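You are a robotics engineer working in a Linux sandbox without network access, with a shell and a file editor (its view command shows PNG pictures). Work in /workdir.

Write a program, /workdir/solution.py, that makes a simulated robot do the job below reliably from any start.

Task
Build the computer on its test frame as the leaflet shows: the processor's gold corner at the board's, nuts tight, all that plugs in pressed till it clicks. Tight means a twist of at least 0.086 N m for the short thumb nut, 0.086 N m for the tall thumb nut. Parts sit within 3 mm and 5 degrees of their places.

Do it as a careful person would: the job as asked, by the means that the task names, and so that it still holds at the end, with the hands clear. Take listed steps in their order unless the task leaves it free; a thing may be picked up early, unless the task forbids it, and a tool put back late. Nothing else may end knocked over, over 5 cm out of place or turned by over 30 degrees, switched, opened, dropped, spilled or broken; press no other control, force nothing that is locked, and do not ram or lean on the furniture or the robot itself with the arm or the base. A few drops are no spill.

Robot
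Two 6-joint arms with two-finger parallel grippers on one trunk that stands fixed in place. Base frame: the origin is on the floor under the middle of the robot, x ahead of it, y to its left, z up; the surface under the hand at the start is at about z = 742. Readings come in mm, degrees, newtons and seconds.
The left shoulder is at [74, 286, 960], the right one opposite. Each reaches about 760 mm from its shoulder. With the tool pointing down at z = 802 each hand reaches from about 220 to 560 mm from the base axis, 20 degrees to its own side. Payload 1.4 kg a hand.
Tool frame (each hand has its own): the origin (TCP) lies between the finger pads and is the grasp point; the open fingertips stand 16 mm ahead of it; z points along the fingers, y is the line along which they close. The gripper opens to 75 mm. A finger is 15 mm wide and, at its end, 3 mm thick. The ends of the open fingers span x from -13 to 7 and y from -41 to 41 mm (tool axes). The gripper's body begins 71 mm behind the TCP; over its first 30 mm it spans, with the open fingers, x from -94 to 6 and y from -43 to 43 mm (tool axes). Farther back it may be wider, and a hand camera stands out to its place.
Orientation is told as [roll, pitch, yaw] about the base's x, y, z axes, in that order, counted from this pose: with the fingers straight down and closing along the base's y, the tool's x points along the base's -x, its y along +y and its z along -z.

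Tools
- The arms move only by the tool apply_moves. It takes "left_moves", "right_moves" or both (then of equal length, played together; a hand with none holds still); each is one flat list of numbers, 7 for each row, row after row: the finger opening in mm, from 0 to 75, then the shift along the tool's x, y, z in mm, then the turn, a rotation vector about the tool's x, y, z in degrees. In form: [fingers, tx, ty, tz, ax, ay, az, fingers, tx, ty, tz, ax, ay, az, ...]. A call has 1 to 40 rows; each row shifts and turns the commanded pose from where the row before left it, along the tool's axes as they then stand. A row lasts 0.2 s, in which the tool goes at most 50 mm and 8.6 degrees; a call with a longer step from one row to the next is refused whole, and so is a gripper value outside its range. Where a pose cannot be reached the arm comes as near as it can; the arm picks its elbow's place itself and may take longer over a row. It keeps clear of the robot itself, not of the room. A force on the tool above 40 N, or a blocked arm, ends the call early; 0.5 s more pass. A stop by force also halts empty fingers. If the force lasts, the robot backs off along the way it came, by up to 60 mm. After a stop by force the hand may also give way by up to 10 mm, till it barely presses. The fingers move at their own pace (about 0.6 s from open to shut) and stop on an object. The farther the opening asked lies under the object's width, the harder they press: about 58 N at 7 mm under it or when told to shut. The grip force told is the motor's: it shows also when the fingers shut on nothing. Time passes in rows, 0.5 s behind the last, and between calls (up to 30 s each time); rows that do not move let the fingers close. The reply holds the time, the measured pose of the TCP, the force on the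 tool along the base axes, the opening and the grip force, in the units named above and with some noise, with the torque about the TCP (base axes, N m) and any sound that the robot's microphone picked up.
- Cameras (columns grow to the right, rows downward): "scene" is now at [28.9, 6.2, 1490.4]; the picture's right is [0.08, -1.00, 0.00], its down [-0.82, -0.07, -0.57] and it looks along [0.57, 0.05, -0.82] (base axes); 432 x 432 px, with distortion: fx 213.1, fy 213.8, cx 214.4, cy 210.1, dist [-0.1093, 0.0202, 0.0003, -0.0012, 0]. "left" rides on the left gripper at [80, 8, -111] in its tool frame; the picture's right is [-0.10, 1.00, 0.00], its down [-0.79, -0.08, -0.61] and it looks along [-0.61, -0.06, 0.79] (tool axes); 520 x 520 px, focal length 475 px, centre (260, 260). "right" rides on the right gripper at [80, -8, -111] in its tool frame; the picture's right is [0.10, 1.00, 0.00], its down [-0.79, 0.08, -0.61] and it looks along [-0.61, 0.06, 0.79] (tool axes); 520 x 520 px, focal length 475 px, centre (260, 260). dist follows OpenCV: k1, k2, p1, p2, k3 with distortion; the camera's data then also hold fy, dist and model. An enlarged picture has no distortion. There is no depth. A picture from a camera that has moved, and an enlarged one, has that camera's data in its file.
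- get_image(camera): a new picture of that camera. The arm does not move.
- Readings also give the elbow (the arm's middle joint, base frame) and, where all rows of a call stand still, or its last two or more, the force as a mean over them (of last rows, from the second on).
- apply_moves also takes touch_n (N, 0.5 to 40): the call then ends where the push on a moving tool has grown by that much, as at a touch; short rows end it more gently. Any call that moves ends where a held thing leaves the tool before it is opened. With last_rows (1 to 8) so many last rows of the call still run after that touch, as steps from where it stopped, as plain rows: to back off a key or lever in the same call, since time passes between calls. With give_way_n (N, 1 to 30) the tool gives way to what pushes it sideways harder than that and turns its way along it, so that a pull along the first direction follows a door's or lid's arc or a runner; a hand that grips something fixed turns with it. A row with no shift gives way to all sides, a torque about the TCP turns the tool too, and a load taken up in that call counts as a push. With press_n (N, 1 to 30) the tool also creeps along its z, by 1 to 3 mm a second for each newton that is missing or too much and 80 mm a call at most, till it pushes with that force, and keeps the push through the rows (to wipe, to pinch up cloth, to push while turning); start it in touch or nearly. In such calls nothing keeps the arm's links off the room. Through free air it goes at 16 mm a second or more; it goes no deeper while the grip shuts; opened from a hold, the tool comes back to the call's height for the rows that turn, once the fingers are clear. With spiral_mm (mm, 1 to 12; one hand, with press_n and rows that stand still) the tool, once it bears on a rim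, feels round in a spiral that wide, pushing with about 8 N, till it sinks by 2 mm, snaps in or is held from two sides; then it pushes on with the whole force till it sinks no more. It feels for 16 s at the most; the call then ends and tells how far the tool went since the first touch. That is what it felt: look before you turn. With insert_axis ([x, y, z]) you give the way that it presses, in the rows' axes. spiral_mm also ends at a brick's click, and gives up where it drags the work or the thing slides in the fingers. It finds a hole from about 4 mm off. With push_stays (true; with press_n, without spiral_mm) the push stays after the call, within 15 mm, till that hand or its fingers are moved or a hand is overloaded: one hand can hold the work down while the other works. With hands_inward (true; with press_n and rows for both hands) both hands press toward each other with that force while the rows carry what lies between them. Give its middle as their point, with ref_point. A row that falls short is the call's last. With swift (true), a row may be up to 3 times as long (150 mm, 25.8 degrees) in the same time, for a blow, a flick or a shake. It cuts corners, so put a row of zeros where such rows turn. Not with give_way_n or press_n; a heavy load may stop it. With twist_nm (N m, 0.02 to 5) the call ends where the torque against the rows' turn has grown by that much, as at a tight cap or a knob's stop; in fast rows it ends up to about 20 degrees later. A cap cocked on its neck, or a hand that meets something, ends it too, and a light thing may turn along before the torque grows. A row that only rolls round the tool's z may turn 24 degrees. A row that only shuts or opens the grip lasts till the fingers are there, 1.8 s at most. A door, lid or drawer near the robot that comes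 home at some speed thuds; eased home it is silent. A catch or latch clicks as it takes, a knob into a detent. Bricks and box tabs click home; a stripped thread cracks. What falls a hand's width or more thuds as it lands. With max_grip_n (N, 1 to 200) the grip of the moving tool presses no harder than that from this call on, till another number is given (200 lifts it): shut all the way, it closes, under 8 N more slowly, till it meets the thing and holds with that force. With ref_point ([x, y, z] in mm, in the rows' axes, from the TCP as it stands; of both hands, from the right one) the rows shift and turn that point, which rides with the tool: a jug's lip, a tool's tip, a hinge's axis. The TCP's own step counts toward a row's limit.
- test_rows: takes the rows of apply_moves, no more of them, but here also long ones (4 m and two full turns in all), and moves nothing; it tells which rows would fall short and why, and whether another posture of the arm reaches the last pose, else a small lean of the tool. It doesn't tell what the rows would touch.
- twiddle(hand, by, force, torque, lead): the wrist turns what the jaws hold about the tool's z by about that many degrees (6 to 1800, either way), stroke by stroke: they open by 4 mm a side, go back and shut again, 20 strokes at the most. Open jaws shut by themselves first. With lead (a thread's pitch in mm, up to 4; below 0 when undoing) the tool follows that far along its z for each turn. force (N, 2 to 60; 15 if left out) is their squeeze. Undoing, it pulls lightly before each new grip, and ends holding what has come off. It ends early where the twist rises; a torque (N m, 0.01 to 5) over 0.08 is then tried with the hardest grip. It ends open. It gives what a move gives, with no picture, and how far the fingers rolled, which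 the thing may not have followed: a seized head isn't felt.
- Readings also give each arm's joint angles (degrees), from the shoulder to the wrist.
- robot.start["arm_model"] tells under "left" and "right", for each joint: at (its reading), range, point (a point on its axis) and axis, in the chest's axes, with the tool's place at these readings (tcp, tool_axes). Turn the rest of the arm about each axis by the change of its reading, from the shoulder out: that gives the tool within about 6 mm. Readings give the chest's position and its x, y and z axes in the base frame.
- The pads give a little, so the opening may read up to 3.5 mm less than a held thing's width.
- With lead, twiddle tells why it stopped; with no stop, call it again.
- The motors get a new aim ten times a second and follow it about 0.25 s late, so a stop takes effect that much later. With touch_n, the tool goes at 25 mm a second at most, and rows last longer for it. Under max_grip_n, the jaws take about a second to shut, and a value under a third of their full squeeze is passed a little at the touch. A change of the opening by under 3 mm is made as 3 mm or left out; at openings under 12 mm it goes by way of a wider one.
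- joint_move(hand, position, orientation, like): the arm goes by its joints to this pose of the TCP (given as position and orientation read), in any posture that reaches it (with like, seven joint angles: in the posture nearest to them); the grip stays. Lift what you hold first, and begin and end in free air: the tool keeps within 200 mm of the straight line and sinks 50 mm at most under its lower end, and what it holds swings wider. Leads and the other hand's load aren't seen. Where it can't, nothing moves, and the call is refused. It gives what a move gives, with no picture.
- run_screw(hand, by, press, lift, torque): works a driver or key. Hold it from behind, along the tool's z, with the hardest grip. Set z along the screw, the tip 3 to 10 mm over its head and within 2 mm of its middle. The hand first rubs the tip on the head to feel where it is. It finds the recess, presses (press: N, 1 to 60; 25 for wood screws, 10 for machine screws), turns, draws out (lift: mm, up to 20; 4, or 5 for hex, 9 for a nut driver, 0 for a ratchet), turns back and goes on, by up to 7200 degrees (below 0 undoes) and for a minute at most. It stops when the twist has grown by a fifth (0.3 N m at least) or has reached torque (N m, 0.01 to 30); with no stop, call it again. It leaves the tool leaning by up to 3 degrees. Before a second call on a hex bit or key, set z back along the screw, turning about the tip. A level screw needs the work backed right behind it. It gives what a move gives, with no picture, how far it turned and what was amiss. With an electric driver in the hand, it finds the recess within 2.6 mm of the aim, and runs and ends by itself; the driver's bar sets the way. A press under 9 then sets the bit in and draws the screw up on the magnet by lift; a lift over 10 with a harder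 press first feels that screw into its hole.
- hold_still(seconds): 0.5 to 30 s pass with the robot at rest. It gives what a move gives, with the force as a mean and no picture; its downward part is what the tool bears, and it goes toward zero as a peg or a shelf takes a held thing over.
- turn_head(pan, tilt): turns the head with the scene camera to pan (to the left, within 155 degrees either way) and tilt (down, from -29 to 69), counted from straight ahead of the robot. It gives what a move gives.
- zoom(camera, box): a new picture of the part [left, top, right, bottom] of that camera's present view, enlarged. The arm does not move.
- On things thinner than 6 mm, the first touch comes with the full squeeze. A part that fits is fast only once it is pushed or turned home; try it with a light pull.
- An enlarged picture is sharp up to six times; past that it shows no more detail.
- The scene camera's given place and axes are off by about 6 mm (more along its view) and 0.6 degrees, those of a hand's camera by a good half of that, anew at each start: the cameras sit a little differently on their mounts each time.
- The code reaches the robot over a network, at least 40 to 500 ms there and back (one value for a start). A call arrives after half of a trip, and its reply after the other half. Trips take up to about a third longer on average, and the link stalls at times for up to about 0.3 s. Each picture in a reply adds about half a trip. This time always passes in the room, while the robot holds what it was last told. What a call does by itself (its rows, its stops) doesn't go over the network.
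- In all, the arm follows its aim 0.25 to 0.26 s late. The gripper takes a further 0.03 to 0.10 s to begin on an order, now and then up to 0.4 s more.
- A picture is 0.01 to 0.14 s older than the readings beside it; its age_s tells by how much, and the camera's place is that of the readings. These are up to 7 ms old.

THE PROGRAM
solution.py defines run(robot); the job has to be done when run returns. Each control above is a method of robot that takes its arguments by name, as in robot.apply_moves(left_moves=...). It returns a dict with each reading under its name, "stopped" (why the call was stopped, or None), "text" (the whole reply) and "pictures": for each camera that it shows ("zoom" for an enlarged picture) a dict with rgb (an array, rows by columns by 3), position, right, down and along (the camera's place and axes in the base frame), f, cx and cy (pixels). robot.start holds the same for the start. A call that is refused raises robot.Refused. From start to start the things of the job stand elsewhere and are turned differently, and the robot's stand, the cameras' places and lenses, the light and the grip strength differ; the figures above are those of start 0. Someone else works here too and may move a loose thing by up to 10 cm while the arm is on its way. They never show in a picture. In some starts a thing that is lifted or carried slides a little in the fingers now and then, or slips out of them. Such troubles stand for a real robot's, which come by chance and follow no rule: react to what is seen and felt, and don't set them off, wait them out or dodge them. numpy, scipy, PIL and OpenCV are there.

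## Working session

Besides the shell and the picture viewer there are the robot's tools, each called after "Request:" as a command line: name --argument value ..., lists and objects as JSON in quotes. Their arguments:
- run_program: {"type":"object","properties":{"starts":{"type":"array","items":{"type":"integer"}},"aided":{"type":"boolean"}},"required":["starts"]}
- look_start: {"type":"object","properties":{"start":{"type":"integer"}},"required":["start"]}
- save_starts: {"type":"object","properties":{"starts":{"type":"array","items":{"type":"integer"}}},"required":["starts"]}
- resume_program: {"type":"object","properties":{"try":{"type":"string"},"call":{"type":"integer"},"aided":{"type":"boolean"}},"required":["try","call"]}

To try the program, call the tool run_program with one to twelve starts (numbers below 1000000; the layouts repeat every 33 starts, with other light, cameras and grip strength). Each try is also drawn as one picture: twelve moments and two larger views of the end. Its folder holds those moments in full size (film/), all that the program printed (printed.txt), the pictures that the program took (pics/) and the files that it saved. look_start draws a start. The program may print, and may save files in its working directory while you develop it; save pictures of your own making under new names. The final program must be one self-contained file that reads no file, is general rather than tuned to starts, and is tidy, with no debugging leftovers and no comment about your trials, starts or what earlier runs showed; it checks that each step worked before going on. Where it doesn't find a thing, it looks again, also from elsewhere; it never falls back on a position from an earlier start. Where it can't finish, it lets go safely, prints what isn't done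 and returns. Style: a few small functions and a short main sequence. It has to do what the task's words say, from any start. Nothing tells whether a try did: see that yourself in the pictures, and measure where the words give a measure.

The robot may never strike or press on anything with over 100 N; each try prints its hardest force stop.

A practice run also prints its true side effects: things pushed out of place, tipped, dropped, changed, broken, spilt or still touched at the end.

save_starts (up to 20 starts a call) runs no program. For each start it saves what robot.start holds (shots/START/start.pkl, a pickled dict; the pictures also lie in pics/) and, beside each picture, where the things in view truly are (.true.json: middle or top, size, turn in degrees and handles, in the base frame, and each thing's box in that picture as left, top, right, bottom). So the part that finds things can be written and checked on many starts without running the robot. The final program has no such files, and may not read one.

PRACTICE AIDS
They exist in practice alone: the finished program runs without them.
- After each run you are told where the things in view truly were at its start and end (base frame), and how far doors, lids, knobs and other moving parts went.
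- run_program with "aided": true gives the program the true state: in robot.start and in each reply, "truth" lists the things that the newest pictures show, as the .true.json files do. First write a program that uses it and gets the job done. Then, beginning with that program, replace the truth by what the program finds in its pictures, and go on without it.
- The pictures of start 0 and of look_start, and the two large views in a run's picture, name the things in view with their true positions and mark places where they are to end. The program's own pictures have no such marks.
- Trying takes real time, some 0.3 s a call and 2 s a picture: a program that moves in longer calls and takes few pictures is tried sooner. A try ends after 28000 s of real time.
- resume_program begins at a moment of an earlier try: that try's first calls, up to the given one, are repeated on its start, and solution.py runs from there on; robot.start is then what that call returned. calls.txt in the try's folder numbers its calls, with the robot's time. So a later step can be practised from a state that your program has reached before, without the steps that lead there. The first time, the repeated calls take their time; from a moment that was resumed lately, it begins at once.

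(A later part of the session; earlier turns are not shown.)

Request:
run_program --starts '[8,13,15,16]' --aided true

```text
start 8: the program ran to its end; ended at 2041 s after 1083 calls; force stops 0; side effects: none; picture: runs/030_start8/film.png
truly, at the start (base frame, mm): test frame middle [448.0, -21.0, 758.0], turned -5.0 degrees; main board middle [573.0, 269.0, 779.0], turned -88.0 degrees; processor middle [345.0, 205.0, 758.0], turned 2.0 degrees; finned cooler middle [385.0, -286.0, 765.0], turned 180.0 degrees; power supply middle [505.0, -387.0, 788.0], turned -92.0 degrees; short thumb nut middle [368.0, 351.0, 756.0], turned -91.0 degrees; tall thumb nut middle [462.0, 346.0, 755.0], turned 75.0 degrees; memory module middle [496.0, -225.0, 766.0], turned -92.0 degrees; solid state drive middle [641.0, -230.0, 798.0], turned -92.0 degrees; aerial middle [652.0, -336.0, 802.0], turned -92.0 degrees; short thumb nut middle [280.0, 273.0, 749.0], turned -15.0 degrees; tall thumb nut middle [428.0, 293.0, 755.0], turned 129.0 degrees; memory module middle [495.0, -267.0, 766.0], turned -92.0 degrees; solid state drive middle [639.0, -275.0, 798.0], turned -92.0 degrees; aerial middle [650.0, -391.0, 802.0], turned -92.0 degrees; graphics card middle [493.0, -314.0, 782.0], turned -92.0 degrees
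truly, at the end (base frame, mm): test frame middle [421.0, -66.0, 758.0], turned -3.0 degrees; main board middle [381.0, -59.0, 779.0], turned -3.0 degrees; finned cooler middle [392.0, -70.0, 789.0], turned 177.0 degrees; power supply middle [539.0, -66.0, 794.0], turned -3.0 degrees; short thumb nut middle [423.0, -138.0, 774.0], turned 21.0 degrees; tall thumb nut middle [394.0, -26.0, 795.0], turned -93.0 degrees; memory module middle [334.0, -69.0, 783.0], turned -3.0 degrees; solid state drive middle [499.0, -23.0, 800.0], turned -3.0 degrees; aerial middle [281.0, 41.0, 816.0], turned 42.0 degrees; short thumb nut middle [310.0, 19.0, 774.0], turned -130.0 degrees; tall thumb nut middle [390.0, -116.0, 795.0], turned 70.0 degrees; memory module middle [452.0, -74.0, 783.0], turned -3.0 degrees; solid state drive middle [495.0, -107.0, 800.0], turned -3.0 degrees; aerial middle [568.0, 27.0, 816.0], turned -93.0 degrees; graphics card middle [296.0, -63.0, 799.0], turned -3.0 degrees; cooler fan middle [392.0, -70.0, 807.0], turned 177.0 degrees

start 13: the program ran to its end; ended at 2650 s after 1124 calls; force stops 0; side effects: none; picture: runs/030_start13/film.png
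truly, at the start (base frame, mm): test frame middle [431.0, -15.0, 758.0], turned 2.0 degrees; main board middle [510.0, 252.0, 779.0], turned -90.0 degrees; processor middle [280.0, 197.0, 758.0], turned 0.0 degrees; finned cooler middle [269.0, -246.0, 765.0], turned -94.0 degrees; power supply middle [440.0, -404.0, 788.0], turned -90.0 degrees; short thumb nut middle [224.0, 353.0, 750.0], turned -101.0 degrees; tall thumb nut middle [373.0, 377.0, 748.0], turned 111.0 degrees; memory module middle [425.0, -242.0, 766.0], turned -90.0 degrees; solid state drive middle [570.0, -243.0, 798.0], turned -90.0 degrees; aerial middle [585.0, -348.0, 802.0], turned -90.0 degrees; short thumb nut middle [234.0, 231.0, 750.0], turned 49.0 degrees; tall thumb nut middle [374.0, 268.0, 755.0], turned 86.0 degrees; memory module middle [425.0, -284.0, 766.0], turned -90.0 degrees; solid state drive middle [570.0, -288.0, 798.0], turned -90.0 degrees; graphics card middle [425.0, -331.0, 782.0], turned -90.0 degrees; cooler fan middle [446.0, -184.0, 749.0], turned 72.0 degrees
truly, at the end (base frame, mm): test frame middle [392.0, -72.0, 758.0], turned 3.0 degrees; main board middle [351.0, -69.0, 779.0], turned 3.0 degrees; finned cooler middle [363.0, -80.0, 789.0], turned 3.0 degrees; power supply middle [517.0, -61.0, 790.0], turned -177.0 degrees; tall thumb nut middle [366.0, -125.0, 795.0], turned 166.0 degrees; memory module middle [305.0, -83.0, 783.0], turned 3.0 degrees; solid state drive middle [465.0, -21.0, 800.0], turned 3.0 degrees; aerial middle [242.0, 21.0, 816.0], turned -116.0 degrees; tall thumb nut middle [361.0, -35.0, 795.0], turned 31.0 degrees; memory module middle [423.0, -77.0, 783.0], turned 3.0 degrees; solid state drive middle [469.0, -105.0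, 800.0], turned 3.0 degrees; aerial middle [528.0, 35.0, 816.0], turned -89.0 degrees; graphics card middle [267.0, -81.0, 799.0], turned 3.0 degrees; cooler fan middle [363.0, -80.0, 807.0], turned 93.0 degrees; beeper middle [394.0, -25.0, 774.0], turned 132.0 degrees; boot stick middle [496.0, -164.0, 775.0], turned 3.0 degrees

start 15: the program ran to its end; ended at 3170 s after 1495 calls; force stops 0; side effects: wpc supply on the floor; picture: runs/030_start15/film.png
truly, at the start (base frame, mm): test frame middle [508.0, 56.0, 758.0], turned -8.0 degrees; main board middle [584.0, 315.0, 779.0], turned -90.0 degrees; processor middle [354.0, 259.0, 758.0], turned 0.0 degrees; finned cooler middle [337.0, -238.0, 765.0], turned 0.0 degrees; power supply middle [496.0, -360.0, 788.0], turned -81.0 degrees; short thumb nut middle [281.0, 331.0, 750.0], turned 169.0 degrees; tall thumb nut middle [433.0, 385.0, 755.0], turned 97.0 degrees; memory module middle [475.0, -192.0, 766.0], turned -90.0 degrees; solid state drive middle [620.0, -193.0, 798.0], turned -90.0 degrees; aerial middle [635.0, -298.0, 802.0], turned -90.0 degrees; short thumb nut middle [377.0, 308.0, 756.0], turned -96.0 degrees; tall thumb nut middle [451.0, 310.0, 755.0], turned 136.0 degrees; memory module middle [475.0, -234.0, 766.0], turned -90.0 degrees; solid state drive middle [620.0, -238.0, 798.0], turned -90.0 degrees; graphics card middle [475.0, -281.0, 782.0], turned -90.0 degrees; cooler fan middle [288.0, -97.0, 749.0], turned 78.0 degrees
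truly, at the end (base frame, mm): test frame middle [425.0, -44.0, 758.0], turned 0.0 degrees; main board middle [384.0, -38.0, 779.0], turned 0.0 degrees; finned cooler middle [396.0, -50.0, 789.0], turned 1.0 degrees; power supply middle [638.0, -663.0, 20.0], turned 157.0 degrees; memory module middle [338.0, -51.0, 783.0], turned 0.0 degrees; solid state drive middle [500.0, 3.0, 800.0], turned 0.0 degrees; aerial middle [279.0, 55.0, 816.0], turned -109.0 degrees; tall thumb nut middle [396.0, -5.0, 795.0], turned 24.0 degrees; memory module middle [456.0, -50.0, 783.0], turned 0.0 degrees; solid state drive middle [501.0, -81.0, 800.0], turned 0.0 degrees; aerial middle [566.0, 57.0, 816.0], turned -28.0 degrees; graphics card middle [300.0, -47.0, 799.0], turned 0.0 degrees; cooler fan middle [396.0, -50.0, 807.0], turned 91.0 degrees; beeper middle [430.0, 4.0, 774.0], turned 169.0 degrees; orange box middle [470.0, 547.0, 758.0], turned -90.0 degrees
14 the power supply is not in sight

start 16: the program ran to its end; ended at 2776 s after 1542 calls; force stops 0; side effects: none; picture: runs/030_start16/film.png
truly, at the start (base frame, mm): test frame middle [435.0, 15.0, 758.0], turned 160.0 degrees; main board middle [510.0, 302.0, 779.0], turned -90.0 degrees; processor middle [280.0, 247.0, 758.0], turned 0.0 degrees; finned cooler middle [283.0, -257.0, 765.0], turned -106.0 degrees; power supply middle [440.0, -354.0, 788.0], turned -90.0 degrees; short thumb nut middle [231.0, 356.0, 750.0], turned 99.0 degrees; tall thumb nut middle [422.0, 425.0, 748.0], turned 44.0 degrees; memory module middle [425.0, -192.0, 766.0], turned -90.0 degrees; solid state drive middle [570.0, -193.0, 798.0], turned -90.0 degrees; aerial middle [585.0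, -298.0, 802.0], turned -90.0 degrees; short thumb nut middle [234.0, 310.0, 750.0], turned 126.0 degrees; tall thumb nut middle [377.0, 287.0, 754.0], turned -168.0 degrees; memory module middle [425.0, -234.0, 766.0], turned -90.0 degrees; solid state drive middle [570.0, -238.0, 798.0], turned -90.0 degrees; aerial middle [585.0, -353.0, 802.0], turned -90.0 degrees; graphics card middle [425.0, -281.0, 782.0], turned -90.0 degrees
truly, at the end (base frame, mm): test frame middle [394.0, -7.0, 758.0], turned 158.0 degrees; main board middle [429.0, -25.0, 779.0], turned 158.0 degrees; processor middle [306.0, 259.0, 755.0], turned 2.0 degrees; finned cooler middle [422.0, -10.0, 789.0], turned 158.0 degrees; power supply middle [274.0, 35.0, 790.0], turned -22.0 degrees; short thumb nut middle [471.0, -123.0, 774.0], turned -31.0 degrees; tall thumb nut middle [439.0, 32.0, 795.0], turned -24.0 degrees; memory module middle [476.0, -31.0, 783.0], turned -22.0 degrees; solid state drive middle [306.0, -22.0, 800.0], turned -22.0 degrees; aerial middle [492.0, -153.0, 816.0], turned -96.0 degrees; tall thumb nut middle [406.0, -52.0, 795.0], turned 124.0 degrees; memory module middle [367.0, 12.0, 783.0], turned -22.0 degrees; solid state drive middle [337.0, 56.0, 800.0], turned -22.0 degrees; aerial middle [225.0, -47.0, 816.0], turned 37.0 degrees; graphics card middle [510.0, -49.0, 799.0], turned 158.0 degrees; cooler fan middle [422.0, -10.0, 807.0], turned 68.0 degrees
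3 the fingers missed the processor
```

```bash
cd /workdir; python exp/sum.py 030_start8 030_start13 030_start15 030_start16 | cut -c1-1500
```

```text
030_start8 start | 0:main@56 l. | 1:sn@85 l. | 2:sn@186 lr. | 3:proc@301 l. | 4:beep@329 lr.<snap> | 5:wire@379 l.<snap> | 6:coin@406 l...<snap>. | 7:memo@444 r.<snap> | 8:memo@475 r.<snap> | 9:finn@505 r. | 10:tn@542 lr.. | 11:tn@652 lr.. | 12:cool@764 r.<snap> | 13:grap@800 r.<snap> | 14:powe@831 r. | 15:soli@869 r..<snap> | 16:soli@905 r.<snap> | 17:boot@935 llr...<snap> | 18:aeri@1016 r...<snap> | 19:aeri@1053 r.<snap> | 20:end@1083 

030_start13 start | 0:main@79 l. | 1:sn@108 ll. | 2:sn@222 lr... | 3:proc@340 l. | 4:beep@368 lr MISS@407 lr<thudstoppedinrow1(righthand):theheldthingleftthetool;thecommandedposeisnowthemeasuredone> the beeper has slipped out of @423 rl...<snap> | 5:wire@509 l.<snap> | 6:coin@536 l.<snap> | 7:memo@566 r.<snap> | 8:memo@598 r.<snap> | 9:finn@628 r.. | 10:tn@666 l. | 11:tn@767 l. | 12:cool@862 r.<snap> | 13:grap@900 r.<snap> | 14:powe@930 r. | 15:soli@966 r.<snap> | 16:soli@996 r.<snap> | 17:boot@1023 r.<snap> | 18:aeri@1054 r.<snap> | 19:aeri@1088 r..<snap> | 20:end@1124 

030_start15 start | 0:main@109 l. | 1:sn@140 l.. | 2:sn@235 ll. | 3:proc@357 l. | 4:beep@384 lr MISS@420 lr.<snap> | 5:wire@456 l.<snap> | 6:coin@483 l.<snap> | 7:memo@511 r.<snap> | 8:memo@541 r.<snap> | 9:finn@574 r. | 10:tn@609 lr. | 11:tn@715 l.. | 12:cool@813 r.<snap> | 13:grap@850 r..<snap> | 14:powe@891 r<thud,thudstoppedinrow8(righthand):theheldthingleftthetool;thecommandedposeisnowthemeasuredone> the power supply has slipped o@909 NS@1001 NS@1081 NS@1193 NS@1283 | 15:soli@1296 r.<snap> | 16:soli@1324 r..<snap> | 17:boot@1360 llr.<snap> | 18:aeri@1430 r.<snap> | 19:aeri@1466 r<snap>. | 20:end@1495 

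030_start16 start | 0:main@55 l. | 1:sn@82 lr REACH@90 lr. | 2:sn@208 ll. | 3:proc@353 l SLIP@362 l the processor is not as it was@381 lr MISS@424 lr MISS@473 lr MISS@508 | 4:beep@524 lr the beeper is not as it was@533 llr.<snap> | 5:wire@626 l...<snap> | 6:coin@671 l......<snap> | 7:memo@740 r.<snap> | 8:memo@770 r.<snap> | 9:finn@801 r.. | 10:tn@839 l.. | 11:tn@932 l MISS@950 l SLIP@983 l... SLIP@1104 | 12:cool@1187 r.<snap> | 13:grap@1226 rllr....<snap> | 14:powe@1341 r.. | 15:soli@1382 r.<snap> | 16:soli@1413 r.<snap> | 17:boot@1446 l.<snap> | 18:aeri@1475 r.<snap> | 19:aeri@1507 r.<snap> | 20:end@1542 
```

View /workdir/runs/030_start8/film.png

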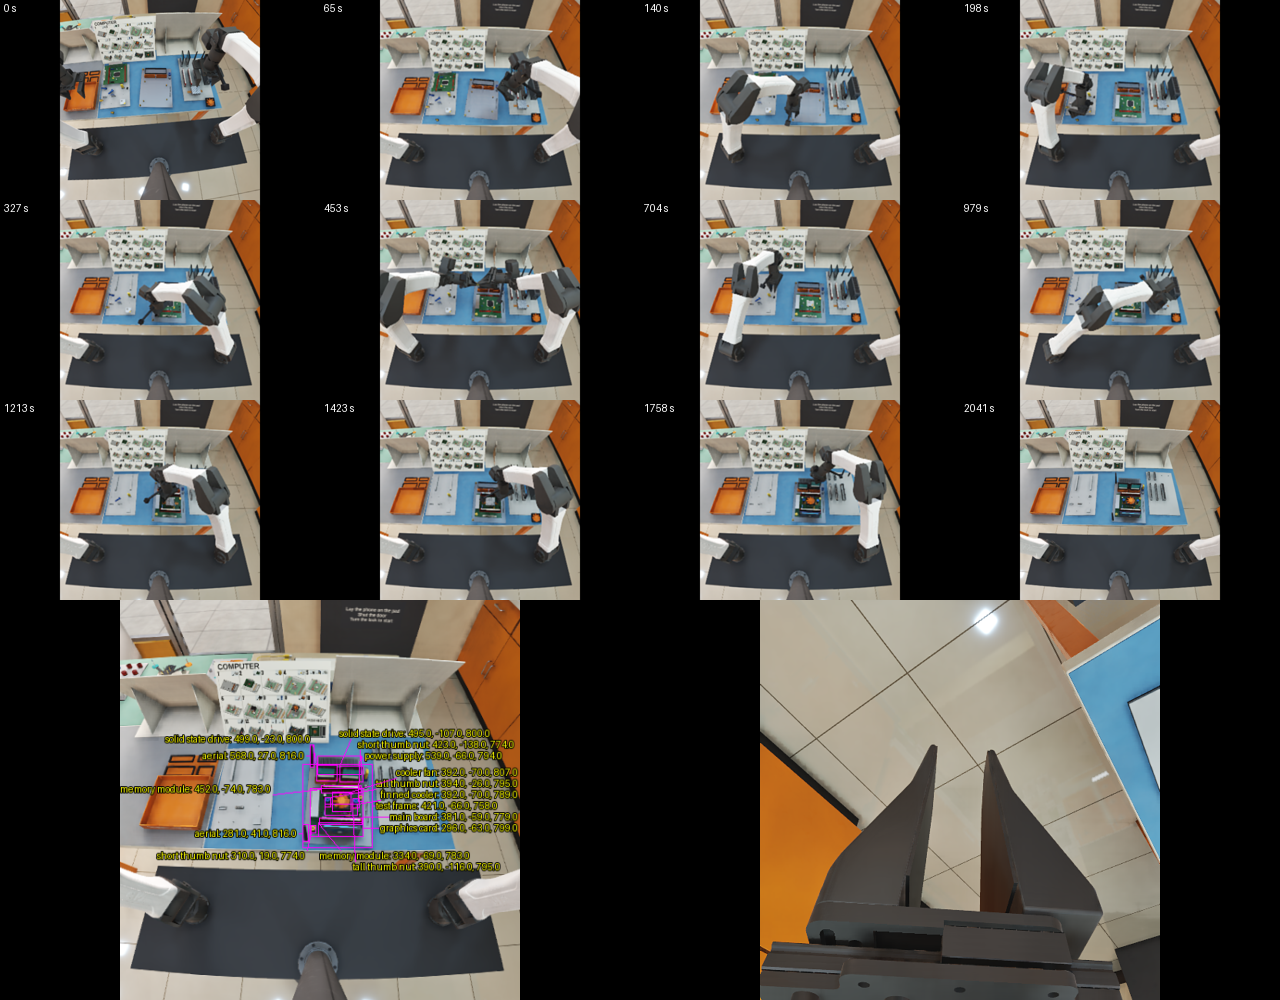

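```bash
cd /workdir && W=190 bash exp/tr.sh 030_start8 831 869 1; echo; W=190 bash exp/tr.sh 030_start15 891 915 1; grep -n "POWER\|power" src/25_parts.py
```

```text
831 t1618  r n4 p[294.6 -64.7 882.1] F[-0.5 -0.9 -1.5] g26.0
831 t1618 STEP 14 power supply
831 t1618 STATE 14
832 t1624  l n25 p[149.2 520.7 994.2] F[0.8 -1.6 0.1] g75.0
833 t1631  r n28 p[375.9 -319.4 952.9] F[1.9 -0.5 -0.4] g74.8
836 t1637  r n26 p[368.1 -523.3 894.4] F[-1.3 2.5 -0.2] g74.8
838 t1637 way [('right', (40), array([0 , -9.3, 79.4]), 35)] 2.06 [545.8 -71.1 749.4]
839 t1646  r n20 p[492.2 -392.1 875.8] F[1.5 -0.9 -0.7] g50.8
842 t1648  r n2 p[493.2 -388.1 850.2] F[1.2 0.1 2.1] g50.8
844 t1649  r n1 p[493.8 -389.1 851.3] F[5.5 -0.8 -0.2] g50.8
845 t1650  r n3 p[491.9 -390.2 825.4] F[0.5 -0.3 1.7] g50.8
847 t1651  r n1 p[492.5 -389.4 826.4] F[4.7 -1.5 -1.4] g50.8
847 t1651 grasp off [-0.4 0.3 -1.4 -0.1 0.1 -0.2]
848 t1652  r n1 p[492.3 -390.3 826.3] F[2.6 -0.9 0.8] g40.2
849 t1654  r n5 p[492 -391.3 871] F[-7.8 2.1 -8.3] g40.2
850 t1660  r n27 p[547.5 -80.3 862.6] F[5 1.2 -4.2] g40.2
851 t1660 watcher 1.51 [-311.4 91.9 206.6]
852 t1668  l n31 p[354.7 -27.6 936.1] F[-1.2 0.9 -0.6] g75.0
855 t1668 off [1.5 0.4 32.2 0.3 -0.2 0]
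856 t1670  r n1 p[545.1 -81.2 844.4] F[-13.9 -5.8 -6.6] g40.2
858 t1670 off [-0.4 -0.6 18.4 -0.1 0.3 -0.2]
859 t1673  r n6 p[546 -82.8 829.4] F[-8.6 -2.5 -5.6] g40.2
859 t1673 pecked [0.6 -3 2.9 -0.5 0.2 -0.1] [0 0]
861 t1673 off [-0.4 -0.6 2.6 -0.5 0.5 0.1]
862 t1675  r n4 p[546.1 -81.9 827] F[14.6 4.4 -0.7] g40.2
862 t1675 pressed 5 [0.8 -1.2 -2.2] [14.6 4.4 -0.7]
864 t1675 off [-0.3 -0.1 0.3 -0.1 0.5 0.1]
865 t1677  r n4 p[546 -82 826.1] F[5 0.6 1.2] g40.2
866 t1679  r n1 p[545.9 -81.9 826.2] F[0.1 -0.1 0] g52.2
867 t1680  r n4 p[547.7 -83.2 874.8] F[-15 -3.2 -1.7] g52.2
869 t1680 seated [-0.1 -0.1 -0.1 0 0 0.1]
869 t1680 STEP 15 solid state drive
869 t1680 STATE 15
869 t1680 way [('right', (7), array([0 , -9.3, 99.4]), 35)] 2.07 [498.1 -26.5 749.5]

891 t1752  r n4 p[302.7 -37.3 881.6] F[5.4 7.4 0.5] g26.2
891 t1752 STEP 14 power supply
891 t1752 STATE 14
892 t1757  l n23 p[153.8 526.3 997.1] F[-0.3 -1.3 -1] g74.5
893 t1764  r n30 p[376.2 -278 952.1] F[2 0.7 0.4] g74.5
896 t1771  r n26 p[427.1 -476.2 951.2] F[-2.2 2.1 -1.1] g74.5
898 t1771 way [('right', (40), array([0 , -9.3, 79.4]), 35)] 2.41 [553.7 -30.8 749.4]
899 t1780  r n18 p[489.6 -353.8 876.7] F[2.8 -0.9 -0.2] g50.8
902 t1781  r n2 p[489.2 -356.7 851.3] F[1.1 0.4 1.2] g50.8
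904 t1783  r n3 p[489.3 -353 826.9] F[-7.1 0.2 1.5] g50.8
906 t1784  r n1 p[489.8 -354.4 827.4] F[2.1 -1.5 -1.2] g50.8
906 t1784 grasp off [0.3 0.2 0 0 -0.1 -0.1]
907 t1785  r n1 p[490 -354.5 827.1] F[1.9 -0.5 -0.2] g40.2
908 t1786  r n5 p[492 -355.2 872.5] F[3.5 -1.5 -7.8] g40.2
909 t1789  r n20 p[556.2 -279.9 977.6] F[1.7 -1.4 0.5] g0.0 heard: thud, thud stopped in row 8 (right hand): the held thing left the tool; the commanded pose is now the measured one
909 t1789 TROUBLE the power supply has slipped out of the hand
910 t1790  l n1 p[154.1 526.7 997.4] F[-0.2 -0.6 -0.3] g74.5
911 t1791  r n1 p[556.3 -280 977.5] F[0.8 -0.5 0.9] g15.0
912 t1797  r n28 p[149.9 -518.9 997.4] F[-0.2 0.5 -1.8] g15.0
60:SUPPLY = Kind('power supply', box(0, 0, 40, 149.4, 0, 81, DARK), 2, [((0, y, 66), X, 40) for y in (0, -45, 45)], [UP], 14.3, False, weight=5.8)
```

```bash
cd /workdir && cat src/25_parts.py src/75_plan.py
```

```text
class Kind:
    """A kind of part, with its origin under its middle.

    folds: how many turns about its z leave it as it is. pinches: where it can be taken, as (point, closing axis, width).
    rests: the poses in which it can lie on a level top. entry: how far above its seat it first touches.
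    clicks: whether it plugs in. twins: the turns after which only its colours tell that it has been turned. weight: in N."""

    def __init__(self, name, solids, folds, pinches, rests, entry, clicks=True, twins=(), weight=0.):
        self.name, self.solids, self.pinches, self.entry = name, solids, pinches, entry
        self.clicks, self.twins, self.weight = clicks, twins, weight
        self.turns = np.array([turn(z=a) for a in np.arange(folds) * 360 / folds])
        self.points = np.concatenate([solid.points for solid in solids])
        self.dots, self.sole = dots(solids, 6), self.points[self.points[:, 2] < self.points[:, 2].min() + .3]
        corners = self.points[ConvexHull(self.points).vertices]
        self.feet = np.r_[corners[::len(corners) // 24 + 1], self.dots[::len(self.dots) // 30 + 1]]
        self.middle, self.size = (self.points.min(0) + self.points.max(0)) / 2, norm(np.ptp(self.points, axis=0))
        self.ups = np.concatenate([(rest @ self.turns)[:, 2, :3] for rest in [UP, *rests]])
        self.rests = [shift(*-apply(rest, self.middle)[:2], -apply(rest, self.points)[:, 2].min()) @ rest for rest in rests]

    def within(self, points):
        low, high = points.min(0), points.max(0)
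        near = [solid for solid in self.solids if (solid.box[0] < high).all() and (solid.box[-1] > low).all()]
        return distance_to(near or self.solids[:1], points) < 0


def nut(name, height, lean, entry, colour):
    solids = rod(0, 0, 10, 0, height - 11, colour) + rod(0, 0, 16, height - 11, height, colour) + rod(0, 0, 4.6, -.1, height + .1, BLACK)
    pinches = [((0, 0, height - 5), Y, 16)] + [((0, 0, z), Y, 10) for z in (.5, 11, 20) if z < height - 11]
    pinches += [((0, 0, height / 2), Z, height)]
    return Kind(name, solids, 24, pinches, [UP, turn(y=90 - lean), OVER], entry, False)


UP, OVER, FLAT, FLIPPED = turn(), turn(y=180), turn(y=90), turn(y=-90)
BOARD = Kind('main board', BOARD_SHAPE, 1, [((8, 72.4, 22), Y, 24), ((12, -11.7, 3.2), Y, 44.7), ((12, 3.4, 3.2), X, 44.7)],
             [UP], 6.6, False, weight=3.7)
NUTS = SHORT_NUT, TALL_NUT = nut('short thumb nut', 20, 0, 7.1, BRASS), nut('tall thumb nut', 42, 5, 6.4, BLUE)
PROCESSOR = Kind('processor', box(0, 0, 37.6, 37.6, 0, 1, GREEN) + box(0, 0, 36, 36, 1, 4, GREY) + box(7, 7, 10.2, 10.2, 4, 4.1, (115, 115, 118))
                 + plate([(-17, -17), (-17, -2.8), (-2.8, -17)], 4, 4.1, YELLOW),
                 1, [((0, 0, z), axis, 37) for z in (1.6, 2.4) for axis in (X, Y)], [UP, OVER], 2.4, False, [turn(z=a) for a in (90, 180, 270)])
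BEEPER = Kind('beeper', rod(0, 0, 12, 0, 16, BLACK) + rod(0, 0, 9, 16, 16.1, (115, 115, 115)), 24,
              [((0, 0, z), Y, 12) for z in (10, 1, -1.5)] + [((0, 0, 8), Z, 16)], [UP, FLAT, OVER], 5.2, twins=[shift(z=16) @ OVER])
CARD = Kind('wireless card', box(0, 0, 1.7, 22, 0, 7, BRASS) + box(0, 0, 1.7, 22, 7, 30, BLUE) + box(0, 0, 3.3, 18.2, 11.3, 25.6, GREY),
            2, [((0, 0, 21), X, 3.3), ((0, 0, 21), Y, 22)], [FLAT], 6.5)
CELL = Kind('coin cell', placed(shift(z=10) @ turn(y=90), rod(0, 0, 20, -1.6, 1.6, GREY, sides=20)),
            2, [((0, 0, 14), X, 3.2), ((0, 0, 10), Y, 20)], [FLAT], 6.5)
MEMORY = Kind('memory module', box(0, 0, 1.3, 132.6, 0, 6.7, BRASS) + box(0, 0, 6, 132.6, 6.7, 32.9, RED) + box(0, 0, 6, 120.2, 32.9, 36.6, WHITE),
              2, [((0, y, 27.5), X, 6) for y in (0, -45, 45)] + [((0, y, 18.5), Z, 37) for y in (-40, 40)], [FLAT], 5.6)
COOLER = Kind('finned cooler', box(0, 0, 15.8, 105.7, 0, 2.2, COPPER) + box(0, 0, 58, 58, 3, 27.7, STEEL)
              + sum((rod(0, 45 * s, 5.5, 0, 2.3, DARK) + rod(25 * s, 25 * s, 3, 27.7, 34.5, GREY, sides=8) for s in (-1, 1)), []),
              2, [((*off * np.cross(axis, Z)[:2], 17), axis, 58) for axis in (X, Y) for off in (0, -18, 18)], [UP], 8.5, False)
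FAN = Kind('cooler fan', box(0, 0, 60, 60, 0, 15, BLACK) + rod(0, 0, 54, -.05, 15.05, (150, 80, 35), sides=20) + rod(0, 0, 25, 1, 15.1, ORANGE)
           + sum((rod(x, y, 5, -.1, 15.1, SHADE, sides=8) for x in (-25.2, 25.2) for y in (-25.2, 25.2)), []),
           4, [((0, y, 8), X, 60) for y in (0, -20, 20)], [UP, OVER], 6.8)
GRAPHICS = Kind('graphics card', box(0, 0, 1.8, 130, 8, 69, NAVY) + block(-13.6, -.9, -60, 60, 10, 66.6, DARK)
                + box(0, 0, 1.7, 84, 0, 8, BRASS) + box(-7.35, 0, 4.2, 99, 66.6, 66.7, (100, 180, 235)),
                1, [((-6.35, y, 56), X, 14.5) for y in (0, -40, 40)] + [((-6.35, y, 38.5), Z, 60) for y in (-53, 53)]
                + [((-7, y, 38.3), Z, 56.6) for y in (-30, 0, 30)], [FLAT, FLIPPED], 7.5, weight=1.5)
SUPPLY = Kind('power supply', box(0, 0, 40, 149.4, 0, 81, DARK), 2, [((0, y, 66), X, 40) for y in (0, -45, 45)], [UP], 14.3, False, weight=5.8)
DRIVE = Kind('solid state drive', box(0, 0, 6.6, 69.7, 0, 100, BLACK) + box(0, 0, 6.8, 56.5, 40, 54.4, GREY) + box(0, 0, 6.8, 56.5, 54.4, 92.3, TEAL),
             2, [((0, 0, z), X, 7) for z in (86, 50)] + [((0, 0, 60), Y, 70)], [FLAT], 25.4)
AERIAL = Kind('aerial', rod(0, 0, 12, 0, 21, BLACK) + rod(0, 0, 12, 21, 106.5, BLACK, 7.7) + rod(0, 0, 7.7, 106.5, 108, BLACK, 4.5),
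              24, [((0, 0, z), Y, 13 - z / 20) for z in (95, 65, 35)], [turn(y=91)], 6.3)
STICK = Kind('boot stick', box(0, 0, 4.5, 12, 0, 13, STEEL) + box(0, 0, 8, 17.3, 13, 50, YELLOW),
             2, [((0, 0, z), axis, width) for z in (41, 22) for axis, width in ((X, 8), (Y, 17.3))], [FLAT], 12)
POSTS = [(*apply(BOARD_SEAT, (x, y, 0))[:2], 6) for x, y in HOLES] + [(x, 100.1, 6) for x in (-144, 144)]
TEST_FRAME = Kind('test frame', FRAME, 1, [(post, axis, 8.5 + 2 * (post[1] > 100)) for post in POSTS for axis in (X, Y)]
                  + [((78.1, y, 16), X, 14.1) for y in (-50, 60)], [UP], 0, False)

# Where the parts stand on the trays.
LEFT_HOMES = [(BOARD, shift(z=15.7)), (PROCESSOR, shift(55, -230, 8) @ turn(z=90)), (STICK, shift(55, -122) @ turn(z=90)),
              (CARD, shift(-10, -178) @ turn(z=90)), (CELL, shift(-70, -178) @ turn(z=90))]
RIGHT_HOMES = [(MEMORY, shift()), (MEMORY, shift(42)), (GRAPHICS, shift(96.6)), (DRIVE, shift(0, 145)), (DRIVE, shift(45, 145)),
               (AERIAL, shift(105, 160)), (AERIAL, shift(160, 160))]
STRAYS = [SUPPLY, FAN, COOLER, TALL_NUT, TALL_NUT, SHORT_NUT, SHORT_NUT, BEEPER]

# The leaflet's steps: each part, whether it goes on the board or on the frame, and its seat there.
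STEPS = [(BOARD, False, BOARD_SEAT), *[(SHORT_NUT, False, BOARD_SEAT @ shift(*HOLES[k])) for k in (0, 3)],
         (PROCESSOR, True, SOCKET @ shift(z=3.4)), (BEEPER, True, shift(46.1, 42.3, 1.8)),
         (CARD, True, shift(-22, 40.3, .4) @ turn(z=90)), (CELL, True, shift(-18, -73.9) @ turn(z=90)),
         (MEMORY, True, shift(-46.1, -11.8, .4)), (MEMORY, True, shift(72.2, -11.8, .4)), (COOLER, True, SOCKET @ shift(z=8)),
         (TALL_NUT, True, SOCKET @ shift(0, 45, 10.2)), (TALL_NUT, True, SOCKET @ shift(0, -45, 10.2)),
         (FAN, True, SOCKET @ shift(z=35.5)), (GRAPHICS, True, shift(-78.2, -7.8, .4)), (SUPPLY, False, shift(128.1, 4.9)),
         (DRIVE, False, shift(78.1, 47.1)), (DRIVE, False, shift(78.1, -37.1)), (STICK, False, shift(102.1, -97.3) @ turn(z=90)),
         (AERIAL, False, shift(-144, 100.1, 12.1)), (AERIAL, False, shift(144, 100.1, 12.1))]


# ---------------------------------------------------------------- choosing how to hold and carry a part

PAD = grid(-4.5, 5, -8.2, TIP, 1.5)[:, [0, 2, 1]]
Hold = collections.namedtuple('Hold', 'arm tool width')  # the tool's pose is in the part's axes
Way = collections.namedtuple('Way', 'cost holds goal meeting', defaults=(None, None, None))


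@functools.cache
def holds(kind):
    """The ways to hold a kind of part: the tool's poses in the part's axes, the widths there and how poor each hold is."""
    found = []
    for point, axis, width in kind.pinches:
        fingers = np.concatenate(hand_dots(width + 1.5)[:2] + (PALM_DOTS,))
        for angle, way, bite in itertools.product(range(0, 360, 5), (1, -1), (-1, 0, 1, 2, 4, 7, 11)):
            along = apply(turn(*axis * angle), np.roll(axis, 1))
            if (kind.ups @ along).min() > -.5 or axis is Z and len(kind.turns) > 4 and angle:
                continue
            pose = shift(*(point - (TIP - bite) * along))
            pose[:3, :3] = np.c_[np.cross(way * axis, along), way * axis, along]
            touch = apply(pose, PAD)[np.all([kind.within(apply(pose, PAD + s * (width / 2 - .8) * Y)) for s in (1, -1)], 0)]
            if len(touch) > 3 and not kind.within(apply(pose, fingers)).any():
                tight = any(kind.within(apply(pose, fingers + off)).any() for off in (4 * X, -4 * X, 2 * Z))
                found.append((pose, width, 10 / len(touch) + 100 / len(touch) ** 2 + abs(bite) / 40 + 2 * tight
                              + norm((touch.mean(0) - kind.middle)[:2]) / 40))
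    return tuple(map(np.array, zip(*found)))


def reach_cost(arm, poses, heights, gaps):
    """The cost of having the tool at each of these poses, and of lifting it from there."""
    cost = 3 * (1 + poses[:, 2, 2]) + np.maximum(*(strain(arm.joints_at(shift(z=z) @ poses)) for z in (0, 50)))
    cost[cost < 6] += (8 - heights.wrist_room(arm, poses[cost < 6])).clip(0) / 4
    cost[cost < 6] += (130 - norm(body_at(poses[cost < 6])[..., :2] - MAST, axis=2).min(1)).clip(0) / 12
    for gap in gaps:
        cost[cost < 6] += heights.squeeze(poses[cost < 6], gap) / len(gaps)
    return np.where(cost < 6, cost, np.inf)


def off_centre(tools, seat):
    """How far beside the middle of a seat the fingertips push, with the tool at a pose or at each of many."""
    return norm((tools @ np.r_[0, 0, TIP - 4, 1] - seat[:, 3])[..., :2], axis=-1)


def fitting_cost(arm, kind, seat, poses, heights):
    """The cost of fitting a part with the tool in each of these poses: for a poor view of its foot and for a poor push."""
    cameras, foot = poses @ arm.camera.local, seat[:3, 3] + (kind.entry + 2) * Z
    sight = unit(foot - cameras[:, :3, 3])
    cost = (1.5 * heights.sight(foot[None], cameras[:, :3, 3])[1] + 1.5 * ((sight * cameras[:, :3, 2]).sum(1) < .9)
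            + (.3 - norm(sight[:, :2], axis=1)).clip(0) * kind.middle[2] / 5)
    if not kind.clicks:
        return cost
    joints = arm.joints_at(poses)
    give = lead(arm.side, joints, -27 * Z, foot)
    body = distance_to(CHEST, body_at(chain(arm.side, joints + give)[0])).min(1)
    return (cost + ((abs(give).max(1) - 10).clip(0) / 3) ** 2 + strain(joints + give).clip(max=4) + (8 - body).clip(0, 16) / 4
            + (off_centre(poses, seat) / 20) ** 2)


def options(arm, kind, tools, widths, pose, heights, seated=False):
    """For each hold, the cost of having the part in this pose with it, and the turn of the part that suits it best."""
    poses = pose @ kind.turns[:, None] @ tools
    askew = abs(poses[..., 2, 1])
    upright, cost = (poses[..., 2, 2] < -.5) & (askew < (.55 if len(kind.turns) > 4 else .75)), np.full(poses.shape[:2], np.inf)
    for width in np.unique(widths):
        chosen = upright & (widths == width)
        cost[chosen] = reach_cost(arm, poses[chosen], heights, (opening_for(width), width)) + 5 * askew[chosen]
    free = np.isfinite(cost)
    if seated and free.any():
        cost[free] += fitting_cost(arm, kind, pose, poses[free], heights)
    elif free.any():
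        cost[free] += heights.sight(apply(pose, kind.middle)[None] + 5 * Z, (poses[free] @ arm.camera.local)[:, :3, 3])[1]
    return cost.min(0), kind.turns[cost.argmin(0)]


def clearance(first, first_gap, second, second_gap, every=1):
    """For pairs of tool poses, how far the two grippers are from each other; less for their bodies than for their tips."""
    room = np.inf
    for step, gap, other_gap in ((inv(first) @ second, second_gap, first_gap), (inv(second) @ first, first_gap, second_gap)):
        for points, spare in zip(hand_dots(gap), (0, 3, 10)):
            moved = np.float32(points[::every]) @ np.float32(step[:, :3, :3]).transpose(0, 2, 1) + np.float32(step[:, None, :3, 3])
            moved[..., 1] = abs(moved[..., 1])
            room = np.minimum(room, np.minimum(distance_to(PALM + WRIST, moved), distance_to(FINGER_BULK, moved - other_gap / 2 * Y)).min(1) - spare)
    return room


def meeting_for(giver, taker, kind, heights):
    """The cost and the part's pose for passing it from one hold to the other."""
    poses = np.tile(np.eye(4), (4000, 1, 1))
    poses[:, :3, :3] = Rotation.random(len(poses), 0).as_matrix()
    poses[:, :3, 3] = np.random.default_rng(0).uniform((340, -60, 880), (440, 60, 950), (len(poses), 3)) - poses[:, :3, :3] @ kind.middle
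    cost = (1 - poses[:, 2, 2]) * norm(kind.middle) / 40
    for hold in (giver, taker):
        tools = poses @ hold.tool
        inward = -tools[:, 1, 2] * SIDE[hold.arm.side]
        cost += np.where(inward > .3, 1 - inward + tools[:, 2, 2].clip(0) * 2, np.inf)
        for back in (0, 100):
            cost += strain(hold.arm.joints_at(tools @ shift(z=-back))) / 2
            free = np.flatnonzero(cost < 6)
            drawn = tools[free] @ shift(z=-back)
            cost[free[(heights.headroom(drawn, BODY_DOTS, 18) < 25) | (heights.wrist_room(hold.arm, drawn) < 10)]] = np.inf
    cost += np.where(apart(*((hold.arm.shoulder, poses @ hold.tool) for hold in (giver, taker))) > 140, 0, np.inf)
    return (cost.min(), poses[cost.argmin()]) if cost.min() < 6 else (np.inf, None)


class Planner:
    """Finds the best way to bring one part to a pose: in one hand, from hand to hand, or by setting it down on the way.

    After trouble, its liking for the holds varies at random, and it tires of the hold that a hand may already have."""

    def __init__(self, bench, part, seat=None, without=None):
        self.bench, self.part, self.kind, self.heights, self.known = bench, part, part.kind, bench.heights(part, without, *bench.arms), {}
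        self.start, self.seat, (self.tools, self.widths, self.poor) = part.pose(), seat, holds(part.kind)
        whim = np.random.default_rng(bench.attempt).normal(size=(3, 4)) * (1.5, 1.5, 1.5, .05)
        self.poor = self.poor + .5 * min(bench.attempt, 3) * (1 + np.sin((self.tools[:, :3] * whim).sum((1, 2))))
        if not part.parent:
            self.start = shift(z=np.clip(-self.heights.headroom(self.start[None], self.kind.feet, -2)[0], 0, 2.5)) @ self.start
        elif part.holder():
            self.tools, self.widths = np.r_[self.tools, [inv(part.local) @ shift(z=-1.5)]], np.r_[self.widths, part.holder().gap + 1]
            self.poor = np.r_[self.poor, 0]

    def options(self, arm, pose):
        key, last = (arm, pose.tobytes()), np.arange(len(self.tools)) == len(holds(self.kind)[0])
        if pose is self.start and self.part.holder():
            return np.where(last & (arm is self.part.holder()), 0, np.inf), np.tile(UP, (len(last), 1, 1))
            cost, turns = options(arm, self.kind, self.tools, self.widths, pose, self.heights, pose is self.seat)
            self.known[key] = cost + self.poor / 2 + last * (pose is self.seat) * 12 * (self.bench.attempt % 2 == 0), turns

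    def least(self, pose):
        """The least cost of having the part in this pose."""
        return min(self.options(arm, pose)[0].min() for arm in self.bench.arms)

    def direct(self, start, goal):
        ways = []
        for arm in self.bench.arms:
            (first, taken), (second, left) = self.options(arm, start), self.options(arm, goal)
            k = (first + second).argmin()
            ways.append(Way(first[k] + second[k], [Hold(arm, taken[k] @ self.tools[k], self.widths[k])], goal @ left[k] @ inv(taken[k])))
        return min(ways, key=lambda way: way.cost)

    def passed(self, start, goal, giver, taker):
        tools, widths, poor, random = self.tools, self.widths, self.poor, np.random.default_rng(0)
        (first, taken), (second, left) = self.options(giver, start), self.options(taker, goal)
        if not np.isfinite(first.min() + second.min()):
            return Way(np.inf)
        a, b = (random.choice(len(tools), 60000, p=np.exp(-c) / np.exp(-c).sum()) for c in (first, second))
        turns = self.kind.turns[random.integers(len(self.kind.turns), size=len(a))]
        mine, yours = taken[a] @ tools[a], turns @ tools[b]
        roomy = ((mine[:, :3, 2] * yours[:, :3, 2]).sum(1) < .6) & (norm((mine - yours) @ (*WRIST_MIDDLE, 1), axis=1) > 145)
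        cost = np.where(roomy & (roomy.cumsum() <= 3000), 2 + first[a] + second[b] + (poor[a] + poor[b]) / 2, np.inf)
        for count, every, spare in ((3000, 9, (0, 0)), (700, 3, (0, 11)), (200, 1, (0, 11)), (200, 1, (11, 0))):
            best = np.argsort(cost)[:count]
            best, before, cost = best[np.isfinite(cost[best])], cost, np.full(len(a), np.inf)
            for gaps in set(zip(widths[a[best]], widths[b[best]])):
                k = best[(widths[a[best]] == gaps[0]) & (widths[b[best]] == gaps[1])]
                room = clearance(mine[k], gaps[0] + spare[0], yours[k], gaps[1] + spare[1], every)
                cost[k] = before[k] + np.where(room > 2, 1.5 / room.clip(2), np.inf)
        ways = [Way(np.inf)]
        for k in np.argsort(cost)[:min(30, np.isfinite(cost).sum())]:
            pair = Hold(giver, mine[k], widths[a[k]]), Hold(taker, yours[k], widths[b[k]])
            more, meeting = meeting_for(*pair, self.kind, self.heights)
            ways.append(Way(cost[k] + more / 2, pair, goal @ left[b[k]] @ inv(turns[k]), meeting))
            if sum(way.meeting is not None for way in ways) == 4:
                break
        return min(ways, key=lambda way: way.cost)

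    def leg(self, start, goal, bound=np.inf):
        way = self.direct(start, goal)
        for giver, taker in itertools.permutations(self.bench.arms if self.kind.weight < 3 else (), 2):
            if self.options(giver, start)[0].min() + self.options(taker, goal)[0].min() + 4 < min(way.cost, bound):
                way = min(way, self.passed(start, goal, giver, taker), key=lambda way: way.cost)
        return way

    def rests(self, kept_free=()):
        """Poses on the mat or a tray in which the part could be set down, with room round it."""
        kind, (x, y, _) = self.kind, self.bench.table.place()
        if kind is BOARD:
            yield from (self.bench.trays[0].pose() @ LEFT_HOMES[0][1] @ turn(z=angle) for angle in (0, 90, 180, 270))
        heights = Heights(self.bench.world.bodies([self.part, *self.bench.arms]) + [
            (block(-160, 160, -116, 116, 0, 9, BLACK), pose) for pose in (self.bench.frame.pose(), *kept_free)])
        places = grid(max(x + 35, 230), x + MAT_DEPTH, y - MAT_WIDTH + 35, y, 8)
        places[:, 2] = heights.at(places)
        places = places[(places[:, 2] - heights.at(places, -min(np.ptp(kind.points[:, :2]) / 2 + 8, 24)) < 1) & (places[:, 2] < TABLE_TOP + 9)]
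        far = np.sort([norm((places - arm.shoulder)[:, :2], axis=1) for arm in self.bench.arms], 0)
        for rest in kind.rests:
            for angle in np.arange(0, 360 / len(kind.turns) if abs(rest[2, 2]) > .9 else 360, 45):
                points = apply(turn(z=angle) @ rest, kind.dots) * [1, 1, 0]
                points = points[np.unique(points // 10, axis=0, return_index=True)[1]]
                cost = (far[0] - 420).clip(0) / 60 + (far[1] - 520).clip(0) / 200 + (300 - places[:, 0]).clip(0) / 60
                for margin, over, price in ((10, 1, np.inf), (18, 8, 1), (35, 15, 1), (60, 30, 1)):
                    cost += np.where(heights.at(places[:, None] + points, margin).max(1) > places[:, 2] + over, price, 0)
                for _ in range(4):
                    if np.isfinite(cost).any():
                        place = places[cost.argmin()]
                        cost[norm(places - place, axis=1) < 80] = np.inf
                        yield shift(*place) @ turn(z=angle) @ rest

    def to_seat(self, fair):
        """The way to the seat or, if that costs more than is fair, maybe to a resting place from which the seat is easily reached."""
        start, seat = self.start, self.seat
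        best = self.leg(start, seat)
        if best.cost > fair and self.least(seat) + 5 < best.cost:
            for rest in sorted(self.rests(), key=lambda rest: sum(
                    min(self.direct(*ends).cost, 7 + self.least(rest)) for ends in ((start, rest), (rest, seat))))[:8]:
                first = self.leg(start, rest, best.cost - 4)
                cost = first.cost + 2 + (self.leg(rest, seat, best.cost - first.cost - 2).cost if first.cost + 4 < best.cost else np.inf)
                best = first._replace(cost=cost) if cost < best.cost else best
        return best

    def to_rest(self, kept_free=()):
        """The way to a resting place."""
        rests = list(self.rests(kept_free))
        best = min((self.direct(self.start, rest) for rest in rests), key=lambda way: way.cost, default=Way(np.inf))
        for rest in rests:
            best = best if np.isfinite(best.cost) else self.leg(self.start, rest)
        if not np.isfinite(best.cost) and self.part.holder():
            best = min((self.righted(rest) for rest in rests), key=lambda way: way.cost, default=best)
        if not np.isfinite(best.cost):
            raise Trouble(f'there is no place for the {self.part.name}')
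        return best

    def righted(self, rest):
        """The way to a resting place for a part that hangs askew: when it meets the table, it will pivot in the fingers."""
        angles = np.arange(-90, 91, 10)
        tools = np.array([self.tools[-1] @ about(8 * Z, np.r_[0 * Z, angle * Y]) for angle in angles])
        cost, turns = options(self.part.holder(), self.kind, tools, self.widths[-1] + 0 * angles, rest, self.heights)
        k = (cost + abs(angles) / 20).argmin()
        return Way(cost[k] + abs(angles[k]) / 20, goal=rest @ turns[k] @ tools[k] @ inv(self.tools[-1]))


def slides(bench, part, heights, random, count=2000, step=6):
    """Ways in which a fingertip may push a part through its middle or drag it by its top, as far as nothing is in the way.

    Gives for each where the fingertip starts, its move, whether it drags, the part's shift and turn, and a cost for where it ends."""
    def spatial(flat, z=0):
        return np.stack([flat.real, flat.imag, z + 0 * flat.real], -1)

    points = random.permutation(apply(part.pose(), part.kind.dots))[:120]
    middle, spokes = part.middle() @ [1, 1j, 0], (points - part.middle()) @ [1, 1j, 0]
    ways, drags = np.exp(2j * np.pi * random.random(count)), random.random(count) < .6
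    behind = (Heights(part.bodies()).at(spatial(middle - np.arange(100)[:, None] * ways), 2) < TABLE_TOP).argmax(0)
    grips = np.where(drags, .7 * random.choice(spokes, count), -(behind + random.uniform(4, 10, count)) * ways)
    angles, free, found = np.zeros(count), np.ones(count, bool), []
    sunk = (heights.at(points, -1) - points[:, 2] - 1).clip(0).sum()
    for length in range(step, 150, step):
        angles = angles + step * (ways * np.conj(grips * np.exp(1j * angles))).imag / (abs(grips) ** 2 + part.kind.size ** 2 / 10)
        shifts = length * ways + grips * (1 - np.exp(1j * angles))
        moved = spatial(middle + shifts[:, None] + spokes * np.exp(1j * angles)[:, None], points[:, 2])
        ground, ends = heights.at(moved, -1), spatial(middle + shifts)
        inside = apply(inv(bench.table.pose()), ends)[:, :2] / (MAT_DEPTH, -MAT_WIDTH)
        free &= ((ground - points[:, 2] - 1).clip(0).sum(1) < sunk + 3) & (abs(inside - .5) < np.maximum(.46, abs(inside[0] - .5))).all(1)
        far = np.min([norm((ends - arm.shoulder)[:, :2], axis=1) for arm in bench.arms], 0)
        cost = (sum(heights.at(moved, margin) > ground.min(1, keepdims=True) + 3 for margin in (5, 12, 25)).mean(1) * 2
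                + (far - 430).clip(0) / 50 + (240 - ends[:, 0]).clip(0) / 30 + length / 200 + 25 / length)
        found += [np.c_[spatial(middle + grips), spatial((length + 6 * ~drags) * ways), drags,
                        spatial(shifts), np.degrees(angles)[:, None] * Z, cost][free]]
    found = np.concatenate(found)
    return [np.split(row, [3, 6, 7, 13]) for row in found[np.argsort(found[:, -1] - random.gumbel(0, .4, len(found)))[:400]]]


def shove_for(bench, part):
    """The arm, the tool's pose, its move and the force with which shut fingertips best shove a part to where it can be taken, and that pose."""
    kind, planner, own, tips, found = part.kind, Planner(bench, part), Heights(part.bodies()), hand_dots(0)[0], []
    heights, pose, middle = planner.heights, part.pose(), part.middle()
    up = pose[:3, :3] @ kind.ups[(kind.ups @ pose[2, :3]).argmax()]
    level = about(middle, np.r_[0 * Z, unit(np.cross(up, Z)) * np.degrees(np.arccos(min(up[2], 1)))]) @ pose
    tools = np.array([turn(z=yaw) @ turn(x=sway) @ turn(y=pitch) @ OVER @ shift(z=-TIP)
                      for yaw in range(0, 360, 30) for sway in (-25, 0, 25) for pitch in (-45, -25, 0, 20)])
    for start, move, drags, step, cost in slides(bench, part, heights, np.random.default_rng(bench.attempt)):
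        poses = shift(*start) @ tools
        on_part = own.headroom(poses, tips, 0)
        on_rest = np.min([heights.headroom(shift(*share * move) @ poses, tips, 3) for share in np.linspace(0, 1, 16)], 0)
        poses[:, 2, 3] -= np.minimum(on_part, on_rest)
        bears = on_part < on_rest - .5 if drags else (on_part > on_rest) & (own.headroom(shift(*14 * unit(move)) @ poses, tips, 0) < -2)
        for arm in bench.arms if bears.any() else ():
            costs = np.max([reach_cost(arm, shift(*share * move + Z) @ poses[bears], heights, [0]) for share in (0, .5, 1)], 0)
            if np.isfinite(costs.min()):
                end = about(middle, step) @ level
                end = shift(z=-heights.headroom(end[None], kind.feet, -1)[0]) @ end
                total = cost[0] / 2 + costs.min() / 2 + min(planner.least(end), 8) + drags[0] * (1 + 8 * norm(up[:2]))
                found.append((total, arm, poses[bears][costs.argmin()], move, 5 if drags else 1, end))
                break
        if len(found) == 25:
            break
    if not found:
        raise Trouble(f'no way is free to take the {part.name}')
    note('shove', min(f[0] for f in found), len(found))
    return min(found, key=lambda f: f[0])[1:]


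def swept(bench, part, moves):
    """Whether the frame would touch a part if it were drawn by each of these moves."""
    points = apply(part.pose(), part.kind.dots[::5]) - moves[:, None, None] * np.linspace(.1, 1, 7)[:, None, None]
    return (abs(apply(inv(bench.frame.pose()), points)[..., :2]) < (162, 118)).all(-1).any((1, 2))


def best_move(bench):
    """How to draw the frame, past the trays, so that the hands reach its seats best."""
    frame, (front, _, _) = bench.frame.pose(), bench.table.place()
    seats = np.array([apply(frame @ BOARD_SEAT if on_board else frame, seat[:3, 3]) for _, on_board, seat in STEPS])
    kinds = [kind for kind, _, _ in STEPS]
    trays = Heights([body for tray in bench.trays for body in tray.bodies()])
    moves = np.r_[[0 * Z], grid(-260, 1, -120, 121, 6)]
    way = apply(frame, dots(FRAME[:1], 10)) + moves[:, None, None] * np.linspace(.2, 1, 5)[:, None, None]
    blocked = ((trays.at(way, 5) > TABLE_TOP).sum((1, 2))
               + 1.5 * sum(swept(bench, part, moves) for part in bench.parts if part.solids and not part.parent))
    moved = seats + moves[:, None]
    left, right = (norm((moved - arm.shoulder)[..., :2], axis=2) for arm in bench.arms)
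    awkward = (np.minimum(left, right) - 440).clip(0) ** 2 + 3 * (275 - moved[..., 0]).clip(0) ** 2
    heavy = (left[:, kinds.index(BOARD)] - 490).clip(0) ** 2 + (right[:, kinds.index(SUPPLY)] - 540).clip(0) ** 2
    cost = awkward @ [3 if kind in NUTS else 1 for kind in kinds] / 2000 + heavy / 100 + norm(moves, axis=1) / 200 + moves.any(1) * (3 + 5 * blocked)
    cost[1:][(way[1:, -1, :, 0].min(1) < front + 3) | (norm(moves[1:], axis=1) < 12)] = np.inf
    return moves[cost.argmin()]


def handles(bench, move):
    """A hold on the frame for each hand, on either side of the line along which it is to move."""
    (tools, widths, _), frame, costs = holds(TEST_FRAME), bench.frame.pose(), []
    heights = Heights(bench.world.bodies([bench.frame, *bench.arms]) + [(FRAME[:1], pose) for pose in (frame, shift(*move) @ frame)])
    for arm in bench.arms:
        aside = apply(frame, tools[:, :3, 3] + TIP * tools[:, :3, 2]) - frame[:3, 3]
        aside = aside @ unit(np.cross(move, Z)) * SIDE[arm.side]
        cost = sum(options(arm, TEST_FRAME, tools, widths, shift(*part * move) @ frame, heights)[0] for part in (0, 1)) + 100 / aside.clip(1)
        depth = tools[:, 2, 3] + TIP * tools[:, 2, 2]
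        whim = np.random.default_rng(bench.attempt).random(len(tools)) * bench.attempt
        costs.append(cost + abs(depth - np.where(widths > 12, 12, 7)) / 4 + whim)
    a, b = (np.ravel(k) for k in np.meshgrid(*(np.argsort(cost)[:60] for cost in costs)))
    cost = costs[0][a] + costs[1][b] + np.where(clearance(tools[a], 26, tools[b], 26, 5) > 12, 0, np.inf)
    cost += (190 - apart(*((arm.shoulder, shift(*move) @ frame @ tools[k]) for arm, k in zip(bench.arms, (a, b))))).clip(0) / 8
    if not np.isfinite(cost.min()):
        raise Trouble('the hands cannot take hold of the frame')
    return [Hold(arm, tools[k[cost.argmin()]], widths[k[cost.argmin()]]) for arm, k in zip(bench.arms, (a, b))]
```

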